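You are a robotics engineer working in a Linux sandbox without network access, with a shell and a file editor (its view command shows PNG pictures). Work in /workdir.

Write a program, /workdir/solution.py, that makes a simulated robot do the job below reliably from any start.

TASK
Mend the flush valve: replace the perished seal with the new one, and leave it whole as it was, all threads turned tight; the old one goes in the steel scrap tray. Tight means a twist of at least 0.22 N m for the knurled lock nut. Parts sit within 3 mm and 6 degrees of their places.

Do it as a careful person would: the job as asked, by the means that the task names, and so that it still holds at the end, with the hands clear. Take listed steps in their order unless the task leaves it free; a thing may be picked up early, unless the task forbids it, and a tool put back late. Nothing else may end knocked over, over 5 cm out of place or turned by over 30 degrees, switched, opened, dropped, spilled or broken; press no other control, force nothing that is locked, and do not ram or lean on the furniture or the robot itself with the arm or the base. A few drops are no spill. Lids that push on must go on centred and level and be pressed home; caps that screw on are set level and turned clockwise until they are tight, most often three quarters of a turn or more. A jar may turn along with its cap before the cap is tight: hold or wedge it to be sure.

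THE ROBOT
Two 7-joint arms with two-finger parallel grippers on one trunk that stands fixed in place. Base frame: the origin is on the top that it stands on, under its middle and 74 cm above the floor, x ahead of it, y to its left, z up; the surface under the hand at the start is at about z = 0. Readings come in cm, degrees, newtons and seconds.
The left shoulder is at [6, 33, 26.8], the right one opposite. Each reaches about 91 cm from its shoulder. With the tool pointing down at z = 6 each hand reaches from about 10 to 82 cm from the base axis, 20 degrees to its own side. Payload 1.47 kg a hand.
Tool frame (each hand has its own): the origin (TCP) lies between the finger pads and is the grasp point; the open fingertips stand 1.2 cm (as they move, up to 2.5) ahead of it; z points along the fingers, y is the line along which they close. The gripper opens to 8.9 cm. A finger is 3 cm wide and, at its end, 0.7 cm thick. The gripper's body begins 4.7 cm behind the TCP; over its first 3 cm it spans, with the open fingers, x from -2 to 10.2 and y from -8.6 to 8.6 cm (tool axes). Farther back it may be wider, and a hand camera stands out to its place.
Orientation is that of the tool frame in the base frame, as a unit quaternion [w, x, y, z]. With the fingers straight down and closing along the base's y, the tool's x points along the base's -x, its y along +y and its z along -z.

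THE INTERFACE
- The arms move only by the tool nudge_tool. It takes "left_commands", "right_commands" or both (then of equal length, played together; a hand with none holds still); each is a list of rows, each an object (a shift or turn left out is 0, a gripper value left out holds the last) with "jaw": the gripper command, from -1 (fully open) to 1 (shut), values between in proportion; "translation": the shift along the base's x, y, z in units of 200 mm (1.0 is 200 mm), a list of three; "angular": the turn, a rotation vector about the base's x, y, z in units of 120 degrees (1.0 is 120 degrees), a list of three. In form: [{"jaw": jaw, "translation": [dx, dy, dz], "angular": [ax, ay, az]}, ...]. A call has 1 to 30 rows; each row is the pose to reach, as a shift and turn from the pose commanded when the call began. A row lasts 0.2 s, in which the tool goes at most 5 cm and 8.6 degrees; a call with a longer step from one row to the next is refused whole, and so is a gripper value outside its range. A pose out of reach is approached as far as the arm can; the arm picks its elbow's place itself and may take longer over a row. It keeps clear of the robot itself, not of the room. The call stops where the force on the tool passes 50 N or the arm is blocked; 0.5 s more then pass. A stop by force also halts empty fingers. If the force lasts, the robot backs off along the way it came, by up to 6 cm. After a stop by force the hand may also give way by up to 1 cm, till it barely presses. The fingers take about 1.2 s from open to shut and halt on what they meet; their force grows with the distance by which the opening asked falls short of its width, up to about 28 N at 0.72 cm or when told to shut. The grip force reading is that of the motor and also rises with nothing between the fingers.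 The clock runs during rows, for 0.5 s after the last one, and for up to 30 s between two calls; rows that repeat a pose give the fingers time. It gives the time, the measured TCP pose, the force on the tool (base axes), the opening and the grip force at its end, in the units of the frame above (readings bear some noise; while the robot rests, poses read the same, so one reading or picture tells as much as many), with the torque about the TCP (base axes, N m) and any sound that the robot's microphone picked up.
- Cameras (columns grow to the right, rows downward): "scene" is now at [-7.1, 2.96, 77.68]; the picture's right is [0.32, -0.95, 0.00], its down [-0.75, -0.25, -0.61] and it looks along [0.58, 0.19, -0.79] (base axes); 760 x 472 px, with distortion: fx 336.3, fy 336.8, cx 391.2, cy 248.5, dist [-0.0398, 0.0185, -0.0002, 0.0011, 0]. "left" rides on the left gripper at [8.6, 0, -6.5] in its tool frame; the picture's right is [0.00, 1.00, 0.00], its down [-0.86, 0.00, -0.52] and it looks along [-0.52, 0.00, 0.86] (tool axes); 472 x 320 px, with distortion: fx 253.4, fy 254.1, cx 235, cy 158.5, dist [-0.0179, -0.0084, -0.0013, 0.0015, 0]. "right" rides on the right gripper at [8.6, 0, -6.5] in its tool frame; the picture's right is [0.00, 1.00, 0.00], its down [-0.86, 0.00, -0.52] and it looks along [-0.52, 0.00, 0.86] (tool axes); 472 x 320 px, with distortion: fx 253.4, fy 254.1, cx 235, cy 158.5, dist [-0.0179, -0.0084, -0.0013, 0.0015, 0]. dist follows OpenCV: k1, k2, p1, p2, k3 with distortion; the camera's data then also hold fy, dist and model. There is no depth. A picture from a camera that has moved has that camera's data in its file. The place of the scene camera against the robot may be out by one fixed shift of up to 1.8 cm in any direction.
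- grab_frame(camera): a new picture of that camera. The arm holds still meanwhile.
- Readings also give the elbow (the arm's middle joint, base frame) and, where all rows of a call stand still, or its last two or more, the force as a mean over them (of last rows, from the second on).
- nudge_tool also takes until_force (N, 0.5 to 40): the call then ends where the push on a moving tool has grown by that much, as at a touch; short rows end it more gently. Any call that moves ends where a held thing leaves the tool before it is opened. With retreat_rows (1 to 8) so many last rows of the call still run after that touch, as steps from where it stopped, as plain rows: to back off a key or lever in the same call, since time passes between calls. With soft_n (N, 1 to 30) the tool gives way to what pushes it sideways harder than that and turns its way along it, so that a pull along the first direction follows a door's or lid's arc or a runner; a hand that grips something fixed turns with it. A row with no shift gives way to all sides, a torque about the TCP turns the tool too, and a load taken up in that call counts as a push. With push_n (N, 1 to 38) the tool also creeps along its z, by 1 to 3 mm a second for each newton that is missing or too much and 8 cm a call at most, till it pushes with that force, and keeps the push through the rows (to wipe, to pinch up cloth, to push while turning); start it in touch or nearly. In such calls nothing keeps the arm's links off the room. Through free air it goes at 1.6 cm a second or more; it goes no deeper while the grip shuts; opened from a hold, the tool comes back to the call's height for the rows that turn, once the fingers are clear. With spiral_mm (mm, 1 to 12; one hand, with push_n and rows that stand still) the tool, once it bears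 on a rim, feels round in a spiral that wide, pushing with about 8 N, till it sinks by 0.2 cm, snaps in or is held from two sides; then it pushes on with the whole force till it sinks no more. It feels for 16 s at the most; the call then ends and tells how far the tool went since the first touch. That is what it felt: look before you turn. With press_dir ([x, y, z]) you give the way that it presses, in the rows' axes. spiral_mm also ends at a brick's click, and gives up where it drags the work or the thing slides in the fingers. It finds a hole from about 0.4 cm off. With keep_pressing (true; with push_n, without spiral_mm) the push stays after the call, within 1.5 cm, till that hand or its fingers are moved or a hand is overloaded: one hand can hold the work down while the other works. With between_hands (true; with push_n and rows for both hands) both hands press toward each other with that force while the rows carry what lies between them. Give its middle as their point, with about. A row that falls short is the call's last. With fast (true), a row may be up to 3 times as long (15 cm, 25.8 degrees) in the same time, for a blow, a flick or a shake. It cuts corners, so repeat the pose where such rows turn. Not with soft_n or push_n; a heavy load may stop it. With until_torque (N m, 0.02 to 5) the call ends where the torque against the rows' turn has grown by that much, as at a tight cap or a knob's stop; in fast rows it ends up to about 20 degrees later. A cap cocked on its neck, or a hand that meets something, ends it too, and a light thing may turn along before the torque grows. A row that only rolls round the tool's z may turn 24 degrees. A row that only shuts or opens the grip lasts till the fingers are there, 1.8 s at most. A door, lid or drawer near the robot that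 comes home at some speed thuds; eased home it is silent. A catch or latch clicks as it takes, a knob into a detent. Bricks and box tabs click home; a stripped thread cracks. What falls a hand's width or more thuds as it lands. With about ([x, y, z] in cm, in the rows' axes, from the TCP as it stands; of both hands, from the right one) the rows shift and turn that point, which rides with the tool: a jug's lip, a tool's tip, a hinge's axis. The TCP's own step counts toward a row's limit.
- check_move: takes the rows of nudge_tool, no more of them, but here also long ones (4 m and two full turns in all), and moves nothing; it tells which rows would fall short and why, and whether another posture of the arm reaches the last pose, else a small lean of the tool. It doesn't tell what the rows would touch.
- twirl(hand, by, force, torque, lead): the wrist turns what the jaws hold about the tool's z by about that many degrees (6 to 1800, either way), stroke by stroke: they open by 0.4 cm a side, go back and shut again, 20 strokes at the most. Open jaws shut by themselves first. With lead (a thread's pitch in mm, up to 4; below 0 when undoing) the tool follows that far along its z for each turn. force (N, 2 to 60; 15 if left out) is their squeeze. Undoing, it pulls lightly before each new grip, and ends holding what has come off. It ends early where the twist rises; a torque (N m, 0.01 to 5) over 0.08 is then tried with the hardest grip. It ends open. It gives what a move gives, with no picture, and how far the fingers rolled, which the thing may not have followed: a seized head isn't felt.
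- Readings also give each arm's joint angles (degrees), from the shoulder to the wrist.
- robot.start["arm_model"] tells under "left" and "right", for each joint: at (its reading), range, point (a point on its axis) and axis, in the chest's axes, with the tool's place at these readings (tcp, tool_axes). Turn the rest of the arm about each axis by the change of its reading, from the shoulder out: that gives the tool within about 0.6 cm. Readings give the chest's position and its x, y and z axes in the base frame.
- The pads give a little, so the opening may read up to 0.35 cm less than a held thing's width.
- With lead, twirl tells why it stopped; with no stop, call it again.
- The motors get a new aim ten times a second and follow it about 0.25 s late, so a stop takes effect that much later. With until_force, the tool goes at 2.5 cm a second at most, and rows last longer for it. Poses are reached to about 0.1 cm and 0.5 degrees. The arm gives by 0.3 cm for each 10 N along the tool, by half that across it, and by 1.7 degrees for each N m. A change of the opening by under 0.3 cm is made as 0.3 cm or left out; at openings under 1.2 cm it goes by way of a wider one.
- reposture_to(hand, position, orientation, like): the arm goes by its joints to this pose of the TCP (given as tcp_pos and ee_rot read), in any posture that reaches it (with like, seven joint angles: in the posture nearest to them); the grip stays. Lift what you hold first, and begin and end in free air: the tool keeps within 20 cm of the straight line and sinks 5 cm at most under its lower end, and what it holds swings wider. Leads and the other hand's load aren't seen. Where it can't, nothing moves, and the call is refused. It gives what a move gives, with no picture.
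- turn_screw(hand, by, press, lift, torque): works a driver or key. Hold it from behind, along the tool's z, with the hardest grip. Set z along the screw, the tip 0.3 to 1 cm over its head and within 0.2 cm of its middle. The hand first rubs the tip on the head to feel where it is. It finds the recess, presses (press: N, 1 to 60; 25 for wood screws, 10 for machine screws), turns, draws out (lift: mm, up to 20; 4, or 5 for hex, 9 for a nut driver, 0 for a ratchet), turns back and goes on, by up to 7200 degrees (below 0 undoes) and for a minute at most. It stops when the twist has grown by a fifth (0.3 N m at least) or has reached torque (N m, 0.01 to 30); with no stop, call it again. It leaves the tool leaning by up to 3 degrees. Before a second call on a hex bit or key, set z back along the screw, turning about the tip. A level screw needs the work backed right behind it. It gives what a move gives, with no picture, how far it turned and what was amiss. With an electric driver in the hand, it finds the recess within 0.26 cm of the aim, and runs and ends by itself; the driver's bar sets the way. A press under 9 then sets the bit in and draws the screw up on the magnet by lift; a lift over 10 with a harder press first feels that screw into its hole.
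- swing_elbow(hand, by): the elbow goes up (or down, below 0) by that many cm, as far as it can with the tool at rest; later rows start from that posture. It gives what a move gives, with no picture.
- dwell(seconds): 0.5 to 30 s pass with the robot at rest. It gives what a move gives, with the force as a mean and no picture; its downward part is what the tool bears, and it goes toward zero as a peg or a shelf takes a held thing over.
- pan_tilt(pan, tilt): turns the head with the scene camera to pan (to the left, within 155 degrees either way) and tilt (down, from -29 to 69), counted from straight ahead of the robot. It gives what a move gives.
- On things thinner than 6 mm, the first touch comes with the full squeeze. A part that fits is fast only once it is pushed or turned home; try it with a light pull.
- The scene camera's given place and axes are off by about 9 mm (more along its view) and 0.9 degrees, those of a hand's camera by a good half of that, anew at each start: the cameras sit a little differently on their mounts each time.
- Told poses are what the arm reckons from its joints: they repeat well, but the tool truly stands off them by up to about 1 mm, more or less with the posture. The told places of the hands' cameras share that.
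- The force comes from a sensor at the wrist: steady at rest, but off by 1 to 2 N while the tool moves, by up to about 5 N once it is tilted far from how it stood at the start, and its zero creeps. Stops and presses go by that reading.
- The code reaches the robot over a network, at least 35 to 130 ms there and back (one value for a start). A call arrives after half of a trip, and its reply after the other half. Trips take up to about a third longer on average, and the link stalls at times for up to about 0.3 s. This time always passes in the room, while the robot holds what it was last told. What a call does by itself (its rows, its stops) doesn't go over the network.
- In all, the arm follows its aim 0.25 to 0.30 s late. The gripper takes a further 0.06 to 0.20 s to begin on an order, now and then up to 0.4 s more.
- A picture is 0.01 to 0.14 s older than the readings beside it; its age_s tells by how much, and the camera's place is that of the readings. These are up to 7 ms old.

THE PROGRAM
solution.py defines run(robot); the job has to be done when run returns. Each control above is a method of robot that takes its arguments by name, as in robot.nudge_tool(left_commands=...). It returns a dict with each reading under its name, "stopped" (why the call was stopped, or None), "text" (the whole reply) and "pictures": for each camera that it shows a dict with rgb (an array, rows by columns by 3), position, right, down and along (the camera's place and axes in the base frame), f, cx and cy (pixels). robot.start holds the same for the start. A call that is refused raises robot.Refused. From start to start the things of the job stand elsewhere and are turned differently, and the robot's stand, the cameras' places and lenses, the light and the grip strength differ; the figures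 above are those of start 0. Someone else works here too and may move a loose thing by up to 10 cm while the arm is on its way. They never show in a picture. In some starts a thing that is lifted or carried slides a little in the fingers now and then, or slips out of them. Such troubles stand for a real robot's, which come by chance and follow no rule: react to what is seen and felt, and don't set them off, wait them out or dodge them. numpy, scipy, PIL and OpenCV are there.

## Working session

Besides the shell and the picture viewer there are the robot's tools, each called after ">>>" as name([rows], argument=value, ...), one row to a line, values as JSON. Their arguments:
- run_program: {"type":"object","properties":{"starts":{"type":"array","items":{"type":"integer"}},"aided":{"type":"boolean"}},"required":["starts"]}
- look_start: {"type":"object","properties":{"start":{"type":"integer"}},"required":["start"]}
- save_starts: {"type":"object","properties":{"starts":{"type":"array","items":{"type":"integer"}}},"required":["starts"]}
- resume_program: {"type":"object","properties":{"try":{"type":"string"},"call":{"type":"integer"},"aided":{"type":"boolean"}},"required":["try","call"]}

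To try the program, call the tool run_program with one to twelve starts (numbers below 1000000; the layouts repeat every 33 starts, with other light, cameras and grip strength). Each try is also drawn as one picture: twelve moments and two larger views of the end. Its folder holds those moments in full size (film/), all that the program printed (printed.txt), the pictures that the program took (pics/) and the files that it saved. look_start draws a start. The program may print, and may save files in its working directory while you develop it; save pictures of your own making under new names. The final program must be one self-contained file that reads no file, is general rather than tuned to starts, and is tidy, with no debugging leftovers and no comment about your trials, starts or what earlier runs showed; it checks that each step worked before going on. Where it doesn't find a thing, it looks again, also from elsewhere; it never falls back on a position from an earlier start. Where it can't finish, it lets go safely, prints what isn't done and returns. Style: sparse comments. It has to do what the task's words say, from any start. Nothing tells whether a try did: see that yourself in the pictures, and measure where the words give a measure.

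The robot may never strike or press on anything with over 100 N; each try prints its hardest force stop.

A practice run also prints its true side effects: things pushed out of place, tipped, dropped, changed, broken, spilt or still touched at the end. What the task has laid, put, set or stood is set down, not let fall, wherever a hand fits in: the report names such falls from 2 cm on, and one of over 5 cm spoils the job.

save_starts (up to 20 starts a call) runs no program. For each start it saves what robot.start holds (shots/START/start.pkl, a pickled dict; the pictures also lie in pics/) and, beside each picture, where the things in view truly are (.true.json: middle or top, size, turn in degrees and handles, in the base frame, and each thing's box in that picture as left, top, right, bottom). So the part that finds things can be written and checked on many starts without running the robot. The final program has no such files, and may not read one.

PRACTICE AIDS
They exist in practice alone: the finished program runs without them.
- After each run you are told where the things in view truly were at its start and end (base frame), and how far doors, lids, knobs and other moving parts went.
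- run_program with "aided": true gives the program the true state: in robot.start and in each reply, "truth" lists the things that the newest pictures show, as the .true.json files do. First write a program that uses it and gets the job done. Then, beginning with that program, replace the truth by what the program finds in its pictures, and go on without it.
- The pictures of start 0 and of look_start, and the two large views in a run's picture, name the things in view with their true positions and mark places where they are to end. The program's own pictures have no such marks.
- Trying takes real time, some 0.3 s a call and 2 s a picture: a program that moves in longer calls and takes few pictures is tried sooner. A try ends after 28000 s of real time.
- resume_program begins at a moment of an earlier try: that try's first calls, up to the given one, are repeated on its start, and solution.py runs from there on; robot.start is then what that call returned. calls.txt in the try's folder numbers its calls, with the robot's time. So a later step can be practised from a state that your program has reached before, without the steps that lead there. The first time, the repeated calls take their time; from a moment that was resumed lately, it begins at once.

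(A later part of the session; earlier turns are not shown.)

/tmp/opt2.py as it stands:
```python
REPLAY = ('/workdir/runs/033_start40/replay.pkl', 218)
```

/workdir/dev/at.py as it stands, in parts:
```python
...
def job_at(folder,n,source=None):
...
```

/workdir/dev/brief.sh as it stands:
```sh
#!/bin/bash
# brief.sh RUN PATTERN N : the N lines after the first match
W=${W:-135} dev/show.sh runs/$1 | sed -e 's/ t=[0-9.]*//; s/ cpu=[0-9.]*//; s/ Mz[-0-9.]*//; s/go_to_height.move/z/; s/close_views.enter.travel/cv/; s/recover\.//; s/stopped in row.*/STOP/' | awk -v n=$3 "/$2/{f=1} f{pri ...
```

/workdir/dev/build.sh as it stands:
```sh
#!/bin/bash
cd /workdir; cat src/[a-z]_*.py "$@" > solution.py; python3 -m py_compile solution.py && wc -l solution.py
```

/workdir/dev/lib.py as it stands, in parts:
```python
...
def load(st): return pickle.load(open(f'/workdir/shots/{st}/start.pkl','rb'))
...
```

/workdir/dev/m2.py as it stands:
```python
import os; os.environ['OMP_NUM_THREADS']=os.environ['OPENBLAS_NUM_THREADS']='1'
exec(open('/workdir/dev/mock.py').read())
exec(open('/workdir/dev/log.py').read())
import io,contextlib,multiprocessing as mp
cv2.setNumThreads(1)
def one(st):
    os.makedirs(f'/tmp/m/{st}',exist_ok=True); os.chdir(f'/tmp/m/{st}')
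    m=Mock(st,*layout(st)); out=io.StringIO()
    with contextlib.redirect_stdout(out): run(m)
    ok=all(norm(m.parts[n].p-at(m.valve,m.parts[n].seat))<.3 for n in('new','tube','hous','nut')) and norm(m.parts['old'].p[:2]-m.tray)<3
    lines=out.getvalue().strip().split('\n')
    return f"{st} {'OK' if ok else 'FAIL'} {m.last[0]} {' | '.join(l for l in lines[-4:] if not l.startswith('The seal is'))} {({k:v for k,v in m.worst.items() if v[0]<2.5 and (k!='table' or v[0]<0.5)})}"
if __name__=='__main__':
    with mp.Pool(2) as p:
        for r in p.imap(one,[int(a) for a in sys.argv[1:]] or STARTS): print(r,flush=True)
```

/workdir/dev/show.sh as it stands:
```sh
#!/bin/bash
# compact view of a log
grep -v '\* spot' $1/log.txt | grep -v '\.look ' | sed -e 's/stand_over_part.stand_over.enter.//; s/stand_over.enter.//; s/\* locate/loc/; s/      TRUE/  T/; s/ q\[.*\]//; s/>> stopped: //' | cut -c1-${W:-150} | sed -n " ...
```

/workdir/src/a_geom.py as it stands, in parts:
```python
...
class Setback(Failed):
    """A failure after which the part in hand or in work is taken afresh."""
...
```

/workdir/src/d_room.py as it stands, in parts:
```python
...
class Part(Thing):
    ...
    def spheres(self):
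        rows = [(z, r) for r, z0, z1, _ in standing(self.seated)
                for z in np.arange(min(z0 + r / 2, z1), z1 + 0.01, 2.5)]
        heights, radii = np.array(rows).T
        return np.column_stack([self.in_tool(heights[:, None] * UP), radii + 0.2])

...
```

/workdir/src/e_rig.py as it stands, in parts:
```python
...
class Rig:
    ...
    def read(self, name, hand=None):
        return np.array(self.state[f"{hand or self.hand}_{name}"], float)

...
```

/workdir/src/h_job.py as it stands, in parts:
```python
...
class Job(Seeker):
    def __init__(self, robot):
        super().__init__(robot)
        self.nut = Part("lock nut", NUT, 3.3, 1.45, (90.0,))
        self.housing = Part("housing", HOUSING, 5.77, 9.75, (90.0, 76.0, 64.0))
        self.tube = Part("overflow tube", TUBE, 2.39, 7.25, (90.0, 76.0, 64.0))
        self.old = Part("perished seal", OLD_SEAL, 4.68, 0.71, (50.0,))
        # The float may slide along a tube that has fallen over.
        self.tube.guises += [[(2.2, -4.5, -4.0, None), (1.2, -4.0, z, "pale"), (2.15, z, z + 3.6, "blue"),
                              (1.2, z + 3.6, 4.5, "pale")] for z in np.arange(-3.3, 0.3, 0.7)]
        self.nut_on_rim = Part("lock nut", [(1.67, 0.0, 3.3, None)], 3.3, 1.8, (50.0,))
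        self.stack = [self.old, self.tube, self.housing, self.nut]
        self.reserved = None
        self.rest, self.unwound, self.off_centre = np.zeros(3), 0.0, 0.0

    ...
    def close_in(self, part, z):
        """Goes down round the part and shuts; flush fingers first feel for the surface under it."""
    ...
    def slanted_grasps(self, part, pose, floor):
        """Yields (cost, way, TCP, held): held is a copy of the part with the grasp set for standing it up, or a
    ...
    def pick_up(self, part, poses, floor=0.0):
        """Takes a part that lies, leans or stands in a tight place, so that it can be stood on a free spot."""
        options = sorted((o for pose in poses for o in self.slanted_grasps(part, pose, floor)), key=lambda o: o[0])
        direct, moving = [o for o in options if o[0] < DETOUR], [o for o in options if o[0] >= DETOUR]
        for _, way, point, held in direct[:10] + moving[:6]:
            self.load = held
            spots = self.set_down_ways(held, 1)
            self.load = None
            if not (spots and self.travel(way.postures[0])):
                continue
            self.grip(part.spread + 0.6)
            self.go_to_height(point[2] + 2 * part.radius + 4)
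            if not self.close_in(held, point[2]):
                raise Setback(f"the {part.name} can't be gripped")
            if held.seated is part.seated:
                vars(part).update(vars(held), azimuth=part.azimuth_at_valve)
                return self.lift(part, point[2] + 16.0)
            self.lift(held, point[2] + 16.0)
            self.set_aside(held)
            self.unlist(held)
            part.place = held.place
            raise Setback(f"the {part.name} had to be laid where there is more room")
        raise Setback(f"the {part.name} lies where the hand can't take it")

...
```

```bash
cd /workdir && python3 - <<'E'
p='src/h_job.py'; s=open(p).read()
s=s.replace('''        options = sorted((o for pose in poses for o in self.slanted_grasps(part, pose, floor)), key=lambda o: o[0])
''','''        options = [option for pose in poses for option in self.slanted_grasps(part, pose, floor)]
        options.sort(key=lambda o: o[0] + 40 * sum(np.abs(o[1].postures[-1] - q)[:6].max() < 20 for q in self.missed))
''')
s=s.replace('''            if not self.close_in(held, point[2]):
                raise Setback(f"the {part.name} can't be gripped")
            if held.seated''','''            if not self.close_in(held, point[2]):
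                self.missed.append(way.postures[-1])
                raise Setback(f"the {part.name} can't be gripped")
            if held.seated''')
s=s.replace("        self.reserved = None\n","        self.reserved, self.missed = None, []\n")
open(p,'w').write(s)
E
awk 'length>120{print FILENAME": "FNR}' src/*.py; dev/build.sh dev/log.py /tmp/opt2.py
cat > /tmp/o.py <<'E'
import sys; sys.path.insert(0,'dev')
from at import *
j,g=job_at('runs/035_start40',234); np=g['np']
p=j.spare; pose=np.array([19.18,-35.11,0.25,0,0])
o=sorted(j.slanted_grasps(p,pose,0.0),key=lambda o:o[0])
arm=j.arms[j.hand]
for c,w,pt,h in o[:25]:
    sp=arm.spheres(w.postures,6.5)
    print(round(c,1),w.azimuth,h.pitch,w.postures[-1].round(),g['sphere_gap'](sp[:,17:],sp[:,:9]).min().round(1))
E
python3 /tmp/o.py
```

```text
2141 solution.py
Trying again: the new seal slipped out of the fingers
Trying again: no clear way to the new seal
30.3 90.0 50.0 [-51. -12.   2. 174.  32.  55.  14.] 1.5
35.6 270.0 128.0 [ -16.  -18.  -36.  177.   18.   49. -154.] 1.5
73.5 270.0 140.0 [ -57.    1.    3.  166.   31.   61. -172.] 1.7
```

>>> resume_program(try="033_start40", call=220, aided=true)

```text
start 40: the program ran to its end; ended at 465 s after 88 calls; force stops 0; side effects: none; picture: runs/036_start40/film.png
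truly, at the start (base frame, cm): flush valve base middle [3.0, -19.4, 8.1], turned -99.0 degrees; valve housing middle [3.0, -19.4, 7.8], turned -99.0 degrees; knurled lock nut middle [3.0, -19.4, 15.2], turned -99.0 degrees; scrap top [17.6, 6.4, 0.4], turned -76.0 degrees; valve leaflet middle [39.7, -27.4, 13.3], turned -93.0 degrees; small t-shirt middle [37.8, -61.1, 3.2], its own corners (two of the hem, then the upper outer ends) [[29.9, -61.5, 0.1], [37.1, -60.7, 0.1], [42.7, -70.9, 0.1], [32.3, -53.4, 0.1]], the middle of its top edge [46.2, -63.3, 0.5], 21% lying open; purple towel middle [35.8, 17.3, 1.8], its own corners [[33.6, 24.0, 0.3], [26.6, 9.3, 0.3], [47.6, 7.5, 0.3], [35.6, 22.7, 4.8]], 32% lying open; radiator bleed key middle [67.6, 19.5, 0.0], turned to -0.0 degrees (shut 0.0, open 90.0); steel scrap tray middle [17.6, 6.4, 1.4], turned -76.0 degrees
truly, at the end (base frame, cm): flush valve base middle [3.1, -19.6, 8.1], turned -97.0 degrees; valve housing middle [16.5, -22.5, 6.6], turned -142.0 degrees; knurled lock nut middle [18.0, -12.0, 0.8], turned -86.0 degrees; perished seal middle [17.7, 6.3, 0.7], turned 37.0 degrees; scrap top [17.6, 6.5, 0.4], turned -76.0 degrees; valve leaflet middle [39.7, -27.4, 13.3], turned -93.0 degrees; seal board middle [9.2, -52.4, 1.4], turned -112.0 degrees; radiator bleed key middle [67.6, 19.5, 0.0], turned to -0.0 degrees (shut 0.0, open 90.0); small t-shirt middle [37.8, -61.1, 3.2], its own corners (two of the hem, then the upper outer ends) [[29.9, -61.5, 0.1], [37.1, -60.7, 0.1], [42.7, -70.9, 0.1], [32.3, -53.4, 0.1]], the middle of its top edge [46.2, -63.3, 0.5], 21% lying open; purple towel middle [35.8, 17.3, 1.8], its own corners [[33.6, 24.0, 0.3], [26.6, 9.3, 0.3], [47.6, 7.5, 0.3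], [35.6, 22.7, 4.8]], 32% lying open
truly, parts that move: radiator bleed key turns from 0 (shut) to 90 (open) degrees: -0 at the start, -0 to -0 on the way, -0 at the end
Trying again: the new seal slipped out of the fingers
Trying again: no clear way to the new seal
Trying again: the new seal can't be gripped
Trying again: the new seal can't be gripped
Trying again: the new seal can't be gripped
Trying again: the new seal can't be gripped
Trying again: the new seal can't be gripped
Stopped: the new seal can't be gripped
Not done: put on the new seal; put on the overflow tube; put on the housing; screw the lock nut on tight
calls 306 sim 464.5 real 236
```

```bash
cd /workdir && W=150 dev/brief.sh 036_start40 '^235' 90 | grep -E "pick_up|REF|TRUE| T "; python3 - <<'E'
import pickle,numpy as np
s,rec=pickle.load(open('/workdir/runs/036_start40/replay.pkl','rb'))
for i in (237,238): print(rec[i][2]['text'][-600:] if 0 else [l for l in rec[i][2]['text'].split('\n') if not l.startswith(('left','right','chest'))])
E
```

```text
235 pick_up.travel R p[19.11 -35.38 18.71] az90 F[-0.7 -0.1 0.7] w8.83
236 pick_up.grip R p[19.12 -35.38 18.71] az90 F[-0.6 0.1 0.3] w6.57
237 pick_up.z R p[19.15 -35.41 11.41] az90 F[-0.4 0.4 0.2] w6.57
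238 pick_up.close_in.lower.z R p[19.11 -35.38 5.84] az90 F[-0.1 -0.3 0.6] w6.57
239 pick_up.close_in.lower.z R p[19.11 -35.39 5.85] az90 F[-0.2 -0.1 0.4] w6.57
250 pick_up.travel R p[20.09 -39.96 36.22] az170 F[0.1 0.4 0.0] w8.83
251 pick_up.travel R p[19.17 -35.35 18.75] az-90 F[-0.4 0.0 0.1] w8.83
252 pick_up.grip R p[19.17 -35.36 18.75] az-90 F[-0.3 -0.1 0.1] w6.57
253 pick_up.z R p[19.18 -35.32 11.42] az-90 F[-0.5 0.0 0.4] w6.57
254 pick_up.close_in.lower.z R p[19.12 -35.30 6.01] az-90 F[-0.3 0.1 0.3] w6.57
255 pick_up.close_in.lower.z R p[19.13 -35.33 6.03] az-90 F[-0.5 0.1 0.3] w6.57
266 pick_up.travel R p[19.18 -35.43 18.75] az90 F[0.0 -0.1 0.0] w8.83
267 pick_up.grip R p[19.19 -35.43 18.75] az90 F[-0.2 -0.1 -0.1] w6.57
268 pick_up.z R p[19.18 -35.42 11.49] az90 F[-0.5 0.0 0.1] w6.57
269 pick_up.close_in.lower.z R p[19.17 -35.42 5.79] az90 F[-0.4 0.0 0.2] w6.57
270 pick_up.close_in.lower.z R p[19.17 -35.42 5.80] az90 F[-0.4 -0.2 0.3] w6.57
285 pick_up.travel R p[17.95 -51.57 33.80] az178 F[-0.3 0.6 -0.2] w8.83
286 pick_up.travel R p[19.13 -35.27 18.78] az-90 F[-0.3 -0.3 0.1] w8.83
287 pick_up.grip R p[19.13 -35.28 18.78] az-90 F[-0.1 -0.3 -0.1] w6.57
288 pick_up.z R p[19.13 -35.25 11.44] az-90 F[-0.2 -0.3 -0.2] w6.57
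289 pick_up.close_in.lower.z R p[19.13 -35.29 6.03] az-90 F[-0.5 0.3 0.2] w6.57
290 pick_up.close_in.lower.z R p[19.14 -35.30 6.04] az-90 F[-0.5 0.1 0.0] w6.57
301 pick_up.travel R p[19.14 -35.41 18.75] az90 F[-0.1 0.2 0.3] w8.83
302 pick_up.grip R p[19.13 -35.39 18.74] az90 F[-0.1 -0.1 0.1] w6.57
303 pick_up.z R p[19.17 -35.47 11.47] az90 F[-0.2 0.0 0.3] w6.57
304 pick_up.close_in.lower.z R p[19.13 -35.36 5.81] az90 F[-0.5 0.0 0.4] w6.57
305 pick_up.close_in.lower.z R p[19.13 -35.37 5.82] az90 F[-0.6 0.1 0.2] w6.57
['time: 355.4', 'head pan, tilt: [-55.2, 68.1]']
['time: 356.4', 'head pan, tilt: [-55.2, 68.1]']
```

```bash
cd /workdir && cat src/c_vision.py src/f_survey.py
```

```text
# Parts as stacked cylinders (radius, bottom, top, colour), at their heights in the whole valve.
BASE = [(4.65, 0.0, 1.2, "grey"), (2.1, 1.2, 3.2, None), (0.42, 3.2, 16.1, None)]
OLD_SEAL = [(2.35, 3.2, 3.7, "grey")]
NEW_SEAL = [(2.35, 3.2, 3.7, "red")]
TUBE = [(2.2, 3.7, 4.2, None), (2.15, 4.2, 7.8, "blue"), (1.2, 7.8, 12.7, "pale")]
HOUSING = [(2.9, 1.2, 5.5, None), (2.9, 5.5, 13.35, "pale"), (1.3, 13.35, 14.4, "pale")]
NUT = [(1.67, 14.4, 16.0, "dark")]
TRAY = (6.5, 5.5, 2.8)
ROD_TOP, PEG_SEAT, BOARD_TOP, TRAY_FLOOR = 16.1, 2.0, 0.8, 0.4


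def standing(shape, z=0.0):
    drop = min(c[1] for c in shape) - z
    return [(r, z0 - drop, z1 - drop, colour) for r, z0, z1, colour in shape]


def body_of(shape):
    """The coloured cylinder by which a shape is picked out."""
    return max((c for c in shape if c[3] and c[0] > 1.5), key=lambda c: c[2])


def cast(shape, eye, rays, shrink=0.0):
    """Distance (in ray lengths) to the first cylinder hit, and that cylinder's index or -1."""
    a = rays[..., 0] ** 2 + rays[..., 1] ** 2 + 1e-9
    b = (eye[..., 0] * rays[..., 0] + eye[..., 1] * rays[..., 1]) / a
    c = b * b - (eye[..., 0] ** 2 + eye[..., 1] ** 2) / a
    rise = np.where(np.abs(rays[..., 2]) < 1e-6, 1e-6, rays[..., 2])
    nearest, index = np.full(a.shape, np.inf), np.full(a.shape, -1)
    for i, (r, z0, z1, _) in enumerate(shape):
        half = np.sqrt(np.maximum(c + (r - shrink) ** 2 / a, 0))
        t0, t1 = (z0 + shrink - eye[..., 2]) / rise, (z1 - shrink - eye[..., 2]) / rise
        enter = np.maximum(-b - half, np.minimum(t0, t1))
        hit = (enter < np.minimum(-b + half, np.maximum(t0, t1))) & (enter < nearest)
        nearest, index = np.where(hit, enter, nearest), np.where(hit, i, index)
    return nearest, index


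def ring(radius, z, count):
    a = (np.arange(count) + 0.5) * 2 * np.pi / count
    return np.column_stack([radius * np.cos(a), radius * np.sin(a), np.full(count, z)])


def hulls_of(shape):
    return [np.vstack([ring(r + 0.25, z0 - 0.2, 12), ring(r + 0.25, z1 + 0.2, 12)]) for r, z0, z1, _ in shape]


def grid_around(centre, reach, step):
    line = np.arange(-round(reach / step), round(reach / step) + 1) * step
    shifts = np.stack(np.meshgrid(line, line), -1).reshape(-1, 2)
    return np.asarray(centre)[:2] + shifts[norm(shifts) <= reach + 1e-6]


class Palette:
    """A camera's colours, scaled so that grey things have yellowness 0 and the table top has 1."""

    def __init__(self):
        self.samples = np.zeros((0, 3))
        self.grey, self.wood = np.array([5.0, 0.0]), np.array([35.0, 0.08])
        self.tint, self.level = np.array([0.0, 0.0, 0.7]), 130.0

    def learn(self, image):
        if len(self.samples) > 40000:
            return
        pixels = image[3::6, 3::6].reshape(-1, 3)
        r, g, b = pixels.T
        usable = (g > 40) & (pixels.max(1) < 245) & (np.abs(r - g - 0.7 * (g - b)) < 22) & (g - b > -0.25 * g)
        self.samples = np.vstack([self.samples, pixels[usable]])
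        r, g, b = self.samples.T
        terms, yellow = np.column_stack([np.ones(len(g)), g]), g - b
        if len(g) < 300:
            return
        grey, wood = (np.array([v, 0.0]) for v in np.percentile(yellow, [20, 97]))
        for width in (25, 20, 12, 8, 6):
            is_wood = yellow > terms @ (grey + wood) / 2
            near = np.abs(yellow - np.where(is_wood, terms @ wood, terms @ grey)) < width
            if min((near & is_wood).sum(), (near & ~is_wood).sum()) < 60:
                return
            grey, wood = (self.fit_line(g[near & side], yellow[near & side]) for side in (~is_wood, is_wood))
        level = np.median(g[near & is_wood])
        if (wood - grey) @ [1, level] > 17:
            self.grey, self.wood, self.level = grey, wood, level
            self.tint = np.linalg.lstsq(np.column_stack([terms, yellow])[near], (r - g)[near], rcond=None)[0]

    @staticmethod
    def fit_line(x, y):
        slope = np.cov(x, y)[0, 1] / (x.var() + 150)
        return np.array([y.mean() - slope * x.mean(), slope])

    def classes(self, image):
        r, g, b = np.moveaxis(image, -1, 0)
        grey = self.grey[0] + self.grey[1] * g
        gap = np.maximum(self.wood[0] + self.wood[1] * g - grey, 15)
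        yellow = (g - b - grey) / gap
        red = (r - g - self.tint[0] - self.tint[1] * g - self.tint[2] * (g - b)) / gap
        wood = (yellow > 0.62) & (red < 0.25)
        light = g / (np.median(g[wood]) if wood.mean() > 0.03 else self.level)
        plain = (np.abs(red) < 0.45) & (yellow > -0.75) & (yellow < 0.72)
        return {"wood": wood & (light > 0.25), "warm": (yellow > 0.36) & (red < 0.3) & (light > 0.25),
                "red": (red > 0.8) & (yellow > -0.3), "blue": yellow < -0.6,
                "dark": plain & (light < np.where(yellow < 0.1, 0.85, 0.55)), "grey": plain & (yellow < 0.5),
                "pale": plain & (light > 0.5), "steel": (np.abs(red) < 0.45) & (yellow > -0.95) & (yellow < 0.3)}


class View:
    """A picture with its camera model; mount holds the camera's measured shift and turn on its bracket."""

    def __init__(self, picture, palette, mount, spheres=(), hulls=()):
        self.picture, self.mount = picture, mount
        self.told = np.array([picture["right"], picture["down"], picture["along"]], float)
        self.image = cv2.GaussianBlur(picture["rgb"].astype(np.float32), (0, 0), 0.8)
        palette.learn(self.image)
        self.classes = palette.classes(self.image)
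        self.robot = np.full(self.image.shape[:2], 1e4, np.float32)
        self.backdrop = np.zeros(self.image.shape[:2], np.uint8)
        eye = self.eye()
        for *centre, radius in sorted(map(tuple, spheres), key=lambda s: -norm(s[:3] - eye)):
            ray = centre - eye
            u = np.cross(ray, [0.1, 0.2, 1.0])
            v = np.cross(ray, u)
            self.cover(self.robot, centre + ring(radius, 0, 12)[:, :2] @ [u / norm(u), v / norm(v)], norm(ray))
        for corners in hulls:
            self.cover(self.robot, corners, 0.0)

    def cover(self, mask, points, value):
        uv = self.project(points)
        uv = uv[uv[:, 0] > -1e4]
        if len(uv) > 2:
            cv2.fillConvexPoly(mask, cv2.convexHull(uv.astype(np.int32)), float(value))

    def expect(self, things):
        for thing in things:
            for corners in hulls_of(thing.shape):
                self.cover(self.backdrop, at(thing.place, 0) + corners, 1)

    def eye(self, mount=None):
        return self.picture["position"] + (self.mount if mount is None else mount)[:3] @ self.told

    def project(self, points, mount=None):
        mount, pic = self.mount if mount is None else mount, self.picture
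        local = (points - self.eye(mount)) @ (turn(mount[3:]) @ self.told).T
        depth = np.maximum(local[..., 2], 1e-3)
        x, y = local[..., 0] / depth, local[..., 1] / depth
        k1, k2, p1, p2, k3 = pic.get("dist", np.zeros(5))
        r2 = np.minimum(x * x + y * y, 4.0)
        gain = 1 + r2 * (k1 + r2 * (k2 + r2 * k3))
        uv = np.stack([pic["f"] * (x * gain + 2 * p1 * x * y + p2 * (r2 + 2 * x * x)) + pic["cx"],
                       pic.get("fy", pic["f"]) * (y * gain + 2 * p2 * x * y + p1 * (r2 + 2 * y * y)) + pic["cy"]], -1)
        uv[r2 >= 4.0] = -1e4
        return uv

    def pixels(self, points):
        """Index of each point's pixel, and whether the point is in the picture and not behind the robot."""
        u, v = np.moveaxis(np.rint(self.project(points)).astype(int), -1, 0)
        rows, columns = self.robot.shape
        index = v.clip(0, rows - 1), u.clip(0, columns - 1)
        inside = (u == index[1]) & (v == index[0])
        return index, inside & (self.robot[index] > norm(points - self.eye()))

    def on_table(self, points):
        eye = self.eye()
        return eye + (points - eye) * eye[2] / (eye[2] - points[..., 2:])

    @staticmethod
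    def colour_score(groups, seen):
        score, count = 0.0, 0
        for member, hits in groups:
            counted = member & seen
            total = member.sum(-1)
            doubt = 0.25 * (total - counted.sum(-1))
            share = ((hits * counted).sum(-1) + 0.3 * doubt) / (counted.sum(-1) + doubt + 1e-6)
            score, count = score + np.log(share + 0.02) * (total > 2), count + (total > 2)
        return np.exp(score / np.maximum(count, 1))

    def find(self, shape, poses):
        """Score from 0 to 1 for the shape in each pose, by its colours and the table around it."""
        eye, scores = self.eye(), np.zeros(len(poses))
        if not len(poses):
            return scores
        r, z0, z1, key = body_of(shape)
        own, robot, backdrop = self.classes[key], self.robot < 1e4, self.backdrop > 0
        unsure = own & (robot | backdrop)
        clear = backdrop | self.classes["wood" if key == "pale" else "warm"]
        index, seen = self.pixels(posed(poses, ring(0.7 * r, (z0 + z1) / 2, 8)))
        chosen = np.flatnonzero((own[index] & seen).sum(1) >= 3)
        if len(chosen):
            halo = posed(poses[chosen], ring(max(c[0] for c in shape) + 1.5, shape[0][1], 8))
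            chosen = chosen[clear[self.pixels(halo)[0]].sum(1) >= 2]
        if not len(chosen):
            return scores
        margin = max(0.8, 3.5 * np.median(norm(poses[chosen, :3] - eye)) / self.picture["f"])
        pattern = []
        for r, z0, z1, colour in shape:
            if colour:
                pattern += [ring(0.55 * r, z1, 8), ring(0.8 * r, z1, 16), ring(r + margin, z0, 16), ring(r + 2, z0, 12)]
                pattern += [ring(k, h, 10) for h in np.arange(z1, z0, -2.0) for k in (0.7 * r, r + margin)]
                pattern += [ring(0.7 * r, z1 + margin, 8), ring(0.7 * r, z0 - margin, 8)]
        pattern = np.vstack(pattern)
        for part in np.array_split(chosen, len(chosen) // 2000 + 1):
            origin = (eye - poses[part, :3])[:, None] @ lean_axes(poses[part])
            label = cast(shape, origin, pattern - origin)[1]
            outside = cast(shape, origin, pattern - origin, -0.6 * margin)[1] < 0
            index, seen = self.pixels(posed(poses[part], pattern))
            seen &= ~(outside & (unsure | robot)[index])
            groups = [(np.isin(label, [i for i, c in enumerate(shape) if c[3] == colour]),
                       self.classes[colour][index] * (1 - 0.3 * unsure[index]))
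                      for colour in {c[3] for c in shape if c[3]}]
            scores[part] = self.colour_score(groups + [(outside, clear[index])], seen)
        return scores

    def find_tray(self, places, room):
        """Best score, middle and turn of the steel tray among the places."""
        a, b, height = TRAY
        bases = np.column_stack([places, np.full(len(places), height)])
        index, seen = self.pixels(bases[:, None] + ring(3.5, 0, 8))
        halo = self.pixels(bases[:, None] + ring(11, 0, 12))[0]
        steel, table = self.classes["steel"], self.classes["warm"]
        bases = bases[((steel[index] & seen).sum(1) >= 6) & (table[halo].sum(1) >= 4)]
        if not len(bases):
            return 0.0, None, 0.0
        square = ring(1, 0, 40)
        square /= np.abs(square).max(1, keepdims=True)
        yaws, scores = np.arange(0, 180, 10), []
        for yaw in yaws:
            inner, rim, outer = (square * [a + m, b + m, 0] @ turn(yaw * UP).T for m in (-3.0, -0.7, 0.9))
            facing = ((self.eye() - bases[:, None] - outer) * outer).sum(-1) > 0
            points = np.concatenate([bases[:, None] + np.vstack([inner[::2], rim]),
                                     bases[:, None] + outer - height * facing[..., None] * UP], 1)
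            outside = np.broadcast_to(np.arange(100) >= 60, points.shape[:2])
            index, seen = self.pixels(points)
            seen &= ~outside | (room.beyond(self.on_table(points)) < -2.5)
            scores.append(self.colour_score([(~outside, steel[index]), (outside, table[index])], seen))
        scores = np.array(scores)
        best = scores.max(0)
        top = best.argmax()
        plateau = (best > best[top] - 0.02) & (norm(bases - bases[top]) < 3)
        return best[top] ** 2, bases[plateau, :2].mean(0), float(yaws[scores[:, top].argmax()])

    def outline(self, shape, pose):
        """Visible rims and flanks of the shape, as points in its own axes with their normals in the picture."""
        eye = (self.eye() - pose[:3]) @ lean_axes(pose)
        points, tangents = [], []
        for r, z0, z1, _ in shape:
            for z in (z0, z1):
                if not any(c[0] == r and z in c[1:3] and c[1:3] != (z0, z1) for c in shape):
                    points.append(ring(r, z, 16 + int(16 * r)))
                    tangents.append(np.cross(UP, points[-1]) / r)
            for side in (-1, 1):
                a = np.arctan2(eye[1], eye[0]) + side * np.arccos(min(1, r / norm(eye[:2])))
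                points.append(np.array([at([r * np.cos(a), r * np.sin(a)], z) for z in np.arange(z0 + 0.2, z1, 0.4)]))
                tangents.append(np.tile(UP, (len(points[-1]), 1)))
        points, tangents = np.vstack(points), np.vstack(tangents)
        keep = (cast(shape, eye, points - eye, 0.02)[0] > 1) & self.pixels(posed(pose, points))[1]
        points, tangents = points[keep], tangents[keep]
        along = self.project(posed(pose, points + 0.05 * tangents)) - self.project(posed(pose, points))
        return points, along[:, ::-1] * [1, -1] / (norm(along)[:, None] + 1e-9)

    def contrast(self, uv, normals):
        if not uv.size:
            return np.zeros(uv.shape[:-1])
        ahead, behind = (cv2.remap(self.image, (uv + k * normals).astype(np.float32), None, cv2.INTER_LINEAR,
                                   borderMode=cv2.BORDER_REPLICATE) for k in (0.8, -0.8))
        step = ahead - behind
        mean = step.mean(-1, keepdims=True)
        return norm(mean + 2.5 * (step - mean)) / ((ahead + behind).mean(-1) / 2 + 60)

    def sharpness(self, shape, poses):
        """Score from 0 to 1 for how well the outline lies on edges, at poses close to each other."""
        points, normals = self.outline(shape, poses[len(poses) // 2])
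        contrast = self.contrast(self.project(posed(poses, points)), normals)
        return np.tanh(contrast / 0.15).sum(1) / max(len(points), 20)

    def snap(self, shape, pose, reach):
        trials = poses_at(grid_around(pose, reach, 0.08), pose[2], pose[3:])
        return trials[self.sharpness(shape, trials).argmax()]

    def edges(self, shape, pose, reach):
        """Outline points with the nearest strong edge of each, and a weight."""
        points, normals = self.outline(shape, pose)
        uv, shifts = self.project(posed(pose, points)), np.arange(-reach, reach + 0.01, 0.2)
        contrast = self.contrast(uv[:, None] + shifts[:, None] * normals[:, None], normals[:, None])
        peak = (contrast * (1 - 0.3 * (shifts / reach) ** 2)).argmax(1)
        weight = np.tanh(contrast.max(1) / 0.12) * (peak > 0) * (peak < len(shifts) - 1)
        return points, uv + shifts[peak, None] * normals, normals, weight


def peaks(poses, scores, least, count):
    found = []
    while len(found) < count and len(poses) and scores.max() > least:
        found.append(poses[scores.argmax()])
        scores = scores * (norm((poses - found[-1]) * [1, 1, 1, 0.05, 0.05]) > 3.5)
    return found


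def likeness(views, shape, poses):
    scores = np.ones(len(poses))
    for view in views:
        scores[scores > 0] *= view.find(shape, poses[scores > 0]) ** (1 / len(views))
    return scores


def variants(guises, pose):
    """Each guise with either end first, its body where the first guise has it in this pose."""
    offsets = [np.mean(body_of(shape)[1:3]) for shape in guises]
    body = pose[:3] + offsets[0] * lean_axes(pose)[:, 2]
    return [(shape, np.concatenate([body - offset * lean_axes(end)[:, 2], end[3:]]))
            for end in (pose, end_for_end(pose)) for shape, offset in zip(guises, offsets)]


def fit_colours(views, shape, pose, random):
    spread = np.diag([1.0, 1.0, 1.0, 200.0, 200.0])
    for _ in range(6):
        poses = random.multivariate_normal(pose, spread, 250)
        best = poses[np.argsort(-likeness(views, shape, poses))[:25]]
        pose, spread = best.mean(0), 0.3 * spread + np.cov(best.T)
    return pose


def fit_edges(views, shape, pose, free, reaches, guesses=None):
    """Fits the outline to one camera's views; free picks what may change among the pose's and the mount's numbers."""
    mount = views[0].mount
    values = np.concatenate([pose, mount])
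    for reach in reaches:
        found = [v.edges(shape, guess, reach) for v, guess in zip(views, guesses or [pose] * len(views))]

        def misfit(x):
            values[free] = x
            gaps = np.concatenate([w * ((v.project(posed(values[:5], points), values[5:]) - uv) * normals).sum(1)
                                   for v, (points, uv, normals, w) in zip(views, found)])
            return np.concatenate([gaps / (1 + gaps ** 2 / 0.5) ** 0.25, 3.0 * values[5:], 0.01 * (values[:5] - pose)])

        values[free] = optimize.least_squares(misfit, values[free], max_nfev=20, x_scale="jac").x
        pose, mount[:], guesses = values[:5].copy(), values[5:], None
    return pose, float(np.mean([v.sharpness(shape, pose[None]) for v in views]))


def matches(view, shape, poses, count):
    """(colour score, sharpness, pose) for the likeliest of the poses, each drawn onto the edges near it."""
    found = []
    for pose in peaks(poses, view.find(shape, poses), 0.6, count):
        free = [0, 1, 3, 4] if pose[3:].any() else [0, 1]
        pose, sharpness = fit_edges([view], shape, view.snap(shape, pose, 1.2), free, (3, 2))
        found.append((view.find(shape, pose[None])[0], sharpness, pose))
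    return found


def calibrate(views, shape, place):
    """Fits the camera's mount and the shape's place; tries several beginnings, since rims lie close together."""
    mount, fits = views[0].mount, []
    for down in (0.0, -0.6, 0.6):
        mount[:] = 0, down, 0, 0, 0, 0
        guesses = [v.snap(shape, poses_at(place), 1.8) for v in views]
        pose, score = fit_edges(views, shape, poses_at(place), [0, 1, 5, 6, 7, 8, 9, 10], (6, 4, 2.5, 2, 1.5), guesses)
        fits.append((score, pose[:2], mount.copy()))
    score, place, mount[:] = best_of(fits)
    return place, score


AROUND = np.arange(0.0, 360.0, 15.0)
LIKELY, SURE, CERTAIN = 0.8, 0.88, 0.94


class Survey(Rig):
    """Finds the valve, the new seal and the tray, and maps what stands around them."""

    def __init__(self, robot):
        super().__init__(robot)
        self.valve = Thing("valve", BASE + HOUSING + NUT)
        self.spare = Part("new seal", NEW_SEAL, 4.68, 0.71, (50.0,))
        self.spare.shape = standing(NEW_SEAL, PEG_SEAT)
        self.board = Thing("seal board", [(7.8, 0.0, 0.9, None), (2.0, 0.9, 2.8, None)])
        self.tray = Tray("scrap tray", [(np.hypot(*TRAY[:2]), 0.0, TRAY[2], None)])
        self.score = {self.valve: 0.0, self.spare: 0.0, self.tray: 0.0}
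        self.seen_close = set()

    def footings(self):
        return np.vstack([MAST[:4]] + [self.body(hand)[:2] for hand in HANDS])

    def places_for(self, thing, step):
        centre, reach = (thing.place, 12) if self.score[thing] > CERTAIN else (self.room.centre, norm(self.room.half))
        places = grid_around(centre, reach, step)
        taken = [(foot[:2], foot[3]) for foot in self.footings()]
        taken += [(t.place, t.radius) for t, score in self.score.items() if t is not thing and score > CERTAIN]
        free = self.room.beyond(places) < -2
        for place, radius in taken:
            free &= norm(places - place) > radius
        return places[free]

    def spot(self, view, close):
        """Notes the things that a picture shows; a hand camera places them better than the scene camera."""
        for thing, best in self.score.items():
            if best > CERTAIN and (thing in self.seen_close or not close):
                continue
            yaw = self.tray.yaw
            if thing is self.tray:
                score, place, yaw = view.find_tray(self.places_for(thing, 1.0), self.room)
            else:
                found = matches(view, thing.shape, poses_at(self.places_for(thing, 0.5)), 3)
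                found = [(colour * min(sharpness + 0.15, 1), pose[:2]) for colour, sharpness, pose in found]
                score, place = best_of(found + [(0.0, None)])
            if score < 0.5:
                continue
            same = best > 0 and norm(place - thing.place) < 8
            if same and score > LIKELY and close != (thing in self.seen_close):
                better = close
            else:
                better = score > best
            if better:
                thing.place, self.tray.yaw = place, yaw
                self.seen_close -= {thing}
                self.seen_close |= {thing} if close and score > LIKELY else set()
            if better or same:
                self.score[thing] = max(score, best)

    def chart(self):
        for foot in self.footings():
            self.room.explain(foot, foot[3] + 1.5)
        for thing, score in self.score.items():
            if score > LIKELY:
                self.room.explain(thing.place, thing.radius + (1.0 if thing in self.seen_close else 3.0))
        self.room.settle()

    def raise_hands(self):
        for self.hand in HANDS:
            if self.aim[2] < 35:
                self.go_to_height(36.0)

    def high_postures(self, pitch, azimuths):
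        shoulder = self.arms[self.hand].shoulder
        places = np.vstack([shoulder[:2] + ring(r, 0, n)[:, :2] for r, n in ((24, 12), (38, 16), (52, 20))])
        places = places[self.room.beyond(places) < -3]
        points = np.repeat(np.column_stack([places, np.full(len(places), 38.0)]), len(azimuths), 0)
        q = self.reach(points, hand_axes(np.tile(azimuths, len(places)), pitch))[1]
        return q[(np.abs(q[:, 2]) < 3) & (np.abs(q[:, 0]) < 150)]

    def lookouts(self, postures, points, weights):
        """(worth, posture) for this hand: how much of the wanted table its camera would see from there."""
        arm = self.arms[self.hand]
        gap, overhang = self.clearance(postures, self.opening())
        limit = max(self.clearance(self.posture(), self.opening())[1], 16)
        bodies, found = np.vstack([MAST, self.body(self.other())]), []
        for q in postures[(gap > 1.5) & (overhang <= limit)]:
            p, r = arm.pose(q)
            eye = p + r @ [8.6, 0, -6.5]
            rays = (points - eye) / norm(points - eye)[:, None]
            across, down, along = (rays @ r @ [[0, -0.86, -0.52], [1, 0, 0], [0, -0.52, 0.86]]).T
            framed = (np.abs(across) < 0.85 * along) & (down > -0.58 * along) & (down < 0.2 * along)
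            seen = framed & (rays[:, 2] < -0.74)
            spheres = np.vstack([bodies, arm.spheres(q, 8.9)[:len(LINKS)]])
            ahead = rays[seen] @ (spheres[:, :3] - eye).T
            hidden = (ahead > 0) & (((spheres[:, :3] - eye) ** 2).sum(1) - ahead ** 2 < (spheres[:, 3] + 0.5) ** 2)
            seconds = 3 + np.abs(q - self.posture()).max() / 50
            area = weights[seen][~hidden.any(1)].sum()
            found.append((area / seconds, area, self.hand, q))
        return found

    def wanted(self):
        """Table cells worth a look, and the worth of each in square centimetres."""
        room = self.room
        unseen = room.unclear() & ~room.looked
        weight = float(min(self.score.values()) < SURE) * ~room.wood
        for thing, score in self.score.items():
            if score > 0:
                distance = norm(room.cells - thing.place)
                weight += (distance < (24 if thing is self.tray else 33)) * (score > LIKELY)
                weight += 3.0 * (distance < 7) * (thing not in self.seen_close)
        unseen[1::2], unseen[:, 1::2] = False, False
        unseen &= weight > 0
        return room.floor_points(unseen), weight[unseen] * (2 * room.CELL) ** 2

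    def survey(self):
        views = [(camera, self.view(camera, picture)) for camera, picture in self.robot.start["pictures"].items()]
        self.raise_hands()
        pan = self.state["head pan, tilt"][0]
        for pan in np.array([110, 0, -110]) * (1 if pan > 0 else -1):
            self.call("pan_tilt", pan=float(pan), tilt=58.0 if pan else 48.0)
            views.append(("scene", self.look("scene")))
        self.room.outline([view for camera, view in views if camera == "scene"])
        for camera, view in views:
            self.spot(view, camera != "scene")
        for camera, view in views:
            if camera != "scene":
                self.room.carve(view, self.valve)
        postures = {}
        for self.hand in HANDS:
            postures[self.hand] = self.high_postures(102.0, AROUND[::4])
        for _ in range(16):
            self.room.known[:] = False
            self.chart()
            missing = [thing.name for thing, score in self.score.items() if score < LIKELY]
            points, weights = self.wanted()
            options = []
            for self.hand in HANDS:
                options += [o for o in self.lookouts(postures[self.hand], points, weights) if o[1] > 70]
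            if not options and missing:
                self.room.looked[:] = False
                continue
            for _, _, self.hand, q in sorted(options, key=lambda o: -o[0])[:8]:
                postures[self.hand] = postures[self.hand][np.abs(postures[self.hand] - q).max(1) > 1]
                if self.travel(q):
                    view = self.look()
                    self.spot(view, True)
                    self.room.carve(view, self.valve)
                    break
            else:
                break
        missing = [thing.name for thing, score in self.score.items() if score < LIKELY]
        if missing:
            raise Failed("not found: " + ", ".join(missing))
        self.room.known[:] = False
        self.chart()
```

```bash
cd /workdir && dev/build.sh dev/log.py && timeout 560 python3 dev/m2.py 13 0 2>&1 | tail -20
```

```text
2140 solution.py
13 OK r calls 426 sim 549.4 real 28 {'table': (0.1, 183), 'box0': (0.6, 16)}
0 OK l calls 257 sim 378.8 real 20 {'table': (0.1, 105), 'edge': (-4.4, 8)}
```

```bash
cd /workdir && dev/build.sh && awk 'length>120{print FNR}' solution.py; grep -n -i -E "truth|pickle|open\(|debug|trial|start [0-9]" solution.py
```

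```text
1975 solution.py
481:        trials = poses_at(grid_around(pose, reach, 0.08), pose[2], pose[3:])
482:        return trials[self.sharpness(shape, trials).argmax()]
715:    def is_open(self, places):
1169:        free = self.room.is_open(places)
1263:        first, trials, fits = part.guises[0], [], [(0.0, None, None)]
1267:                trials.append((first, views[0].snap(first, rest, 1.2), [0, 1] if level else [0, 1, 3, 4]))
1270:                    trials += [(shape, fit_colours(views, shape, pose, self.random), [0, 1, 2, 3, 4])
1273:                    trials += [(shape, pose, [0, 1, 3, 4]) for shape, pose in starts[1:]]
1274:        for shape, pose, free in trials:
```

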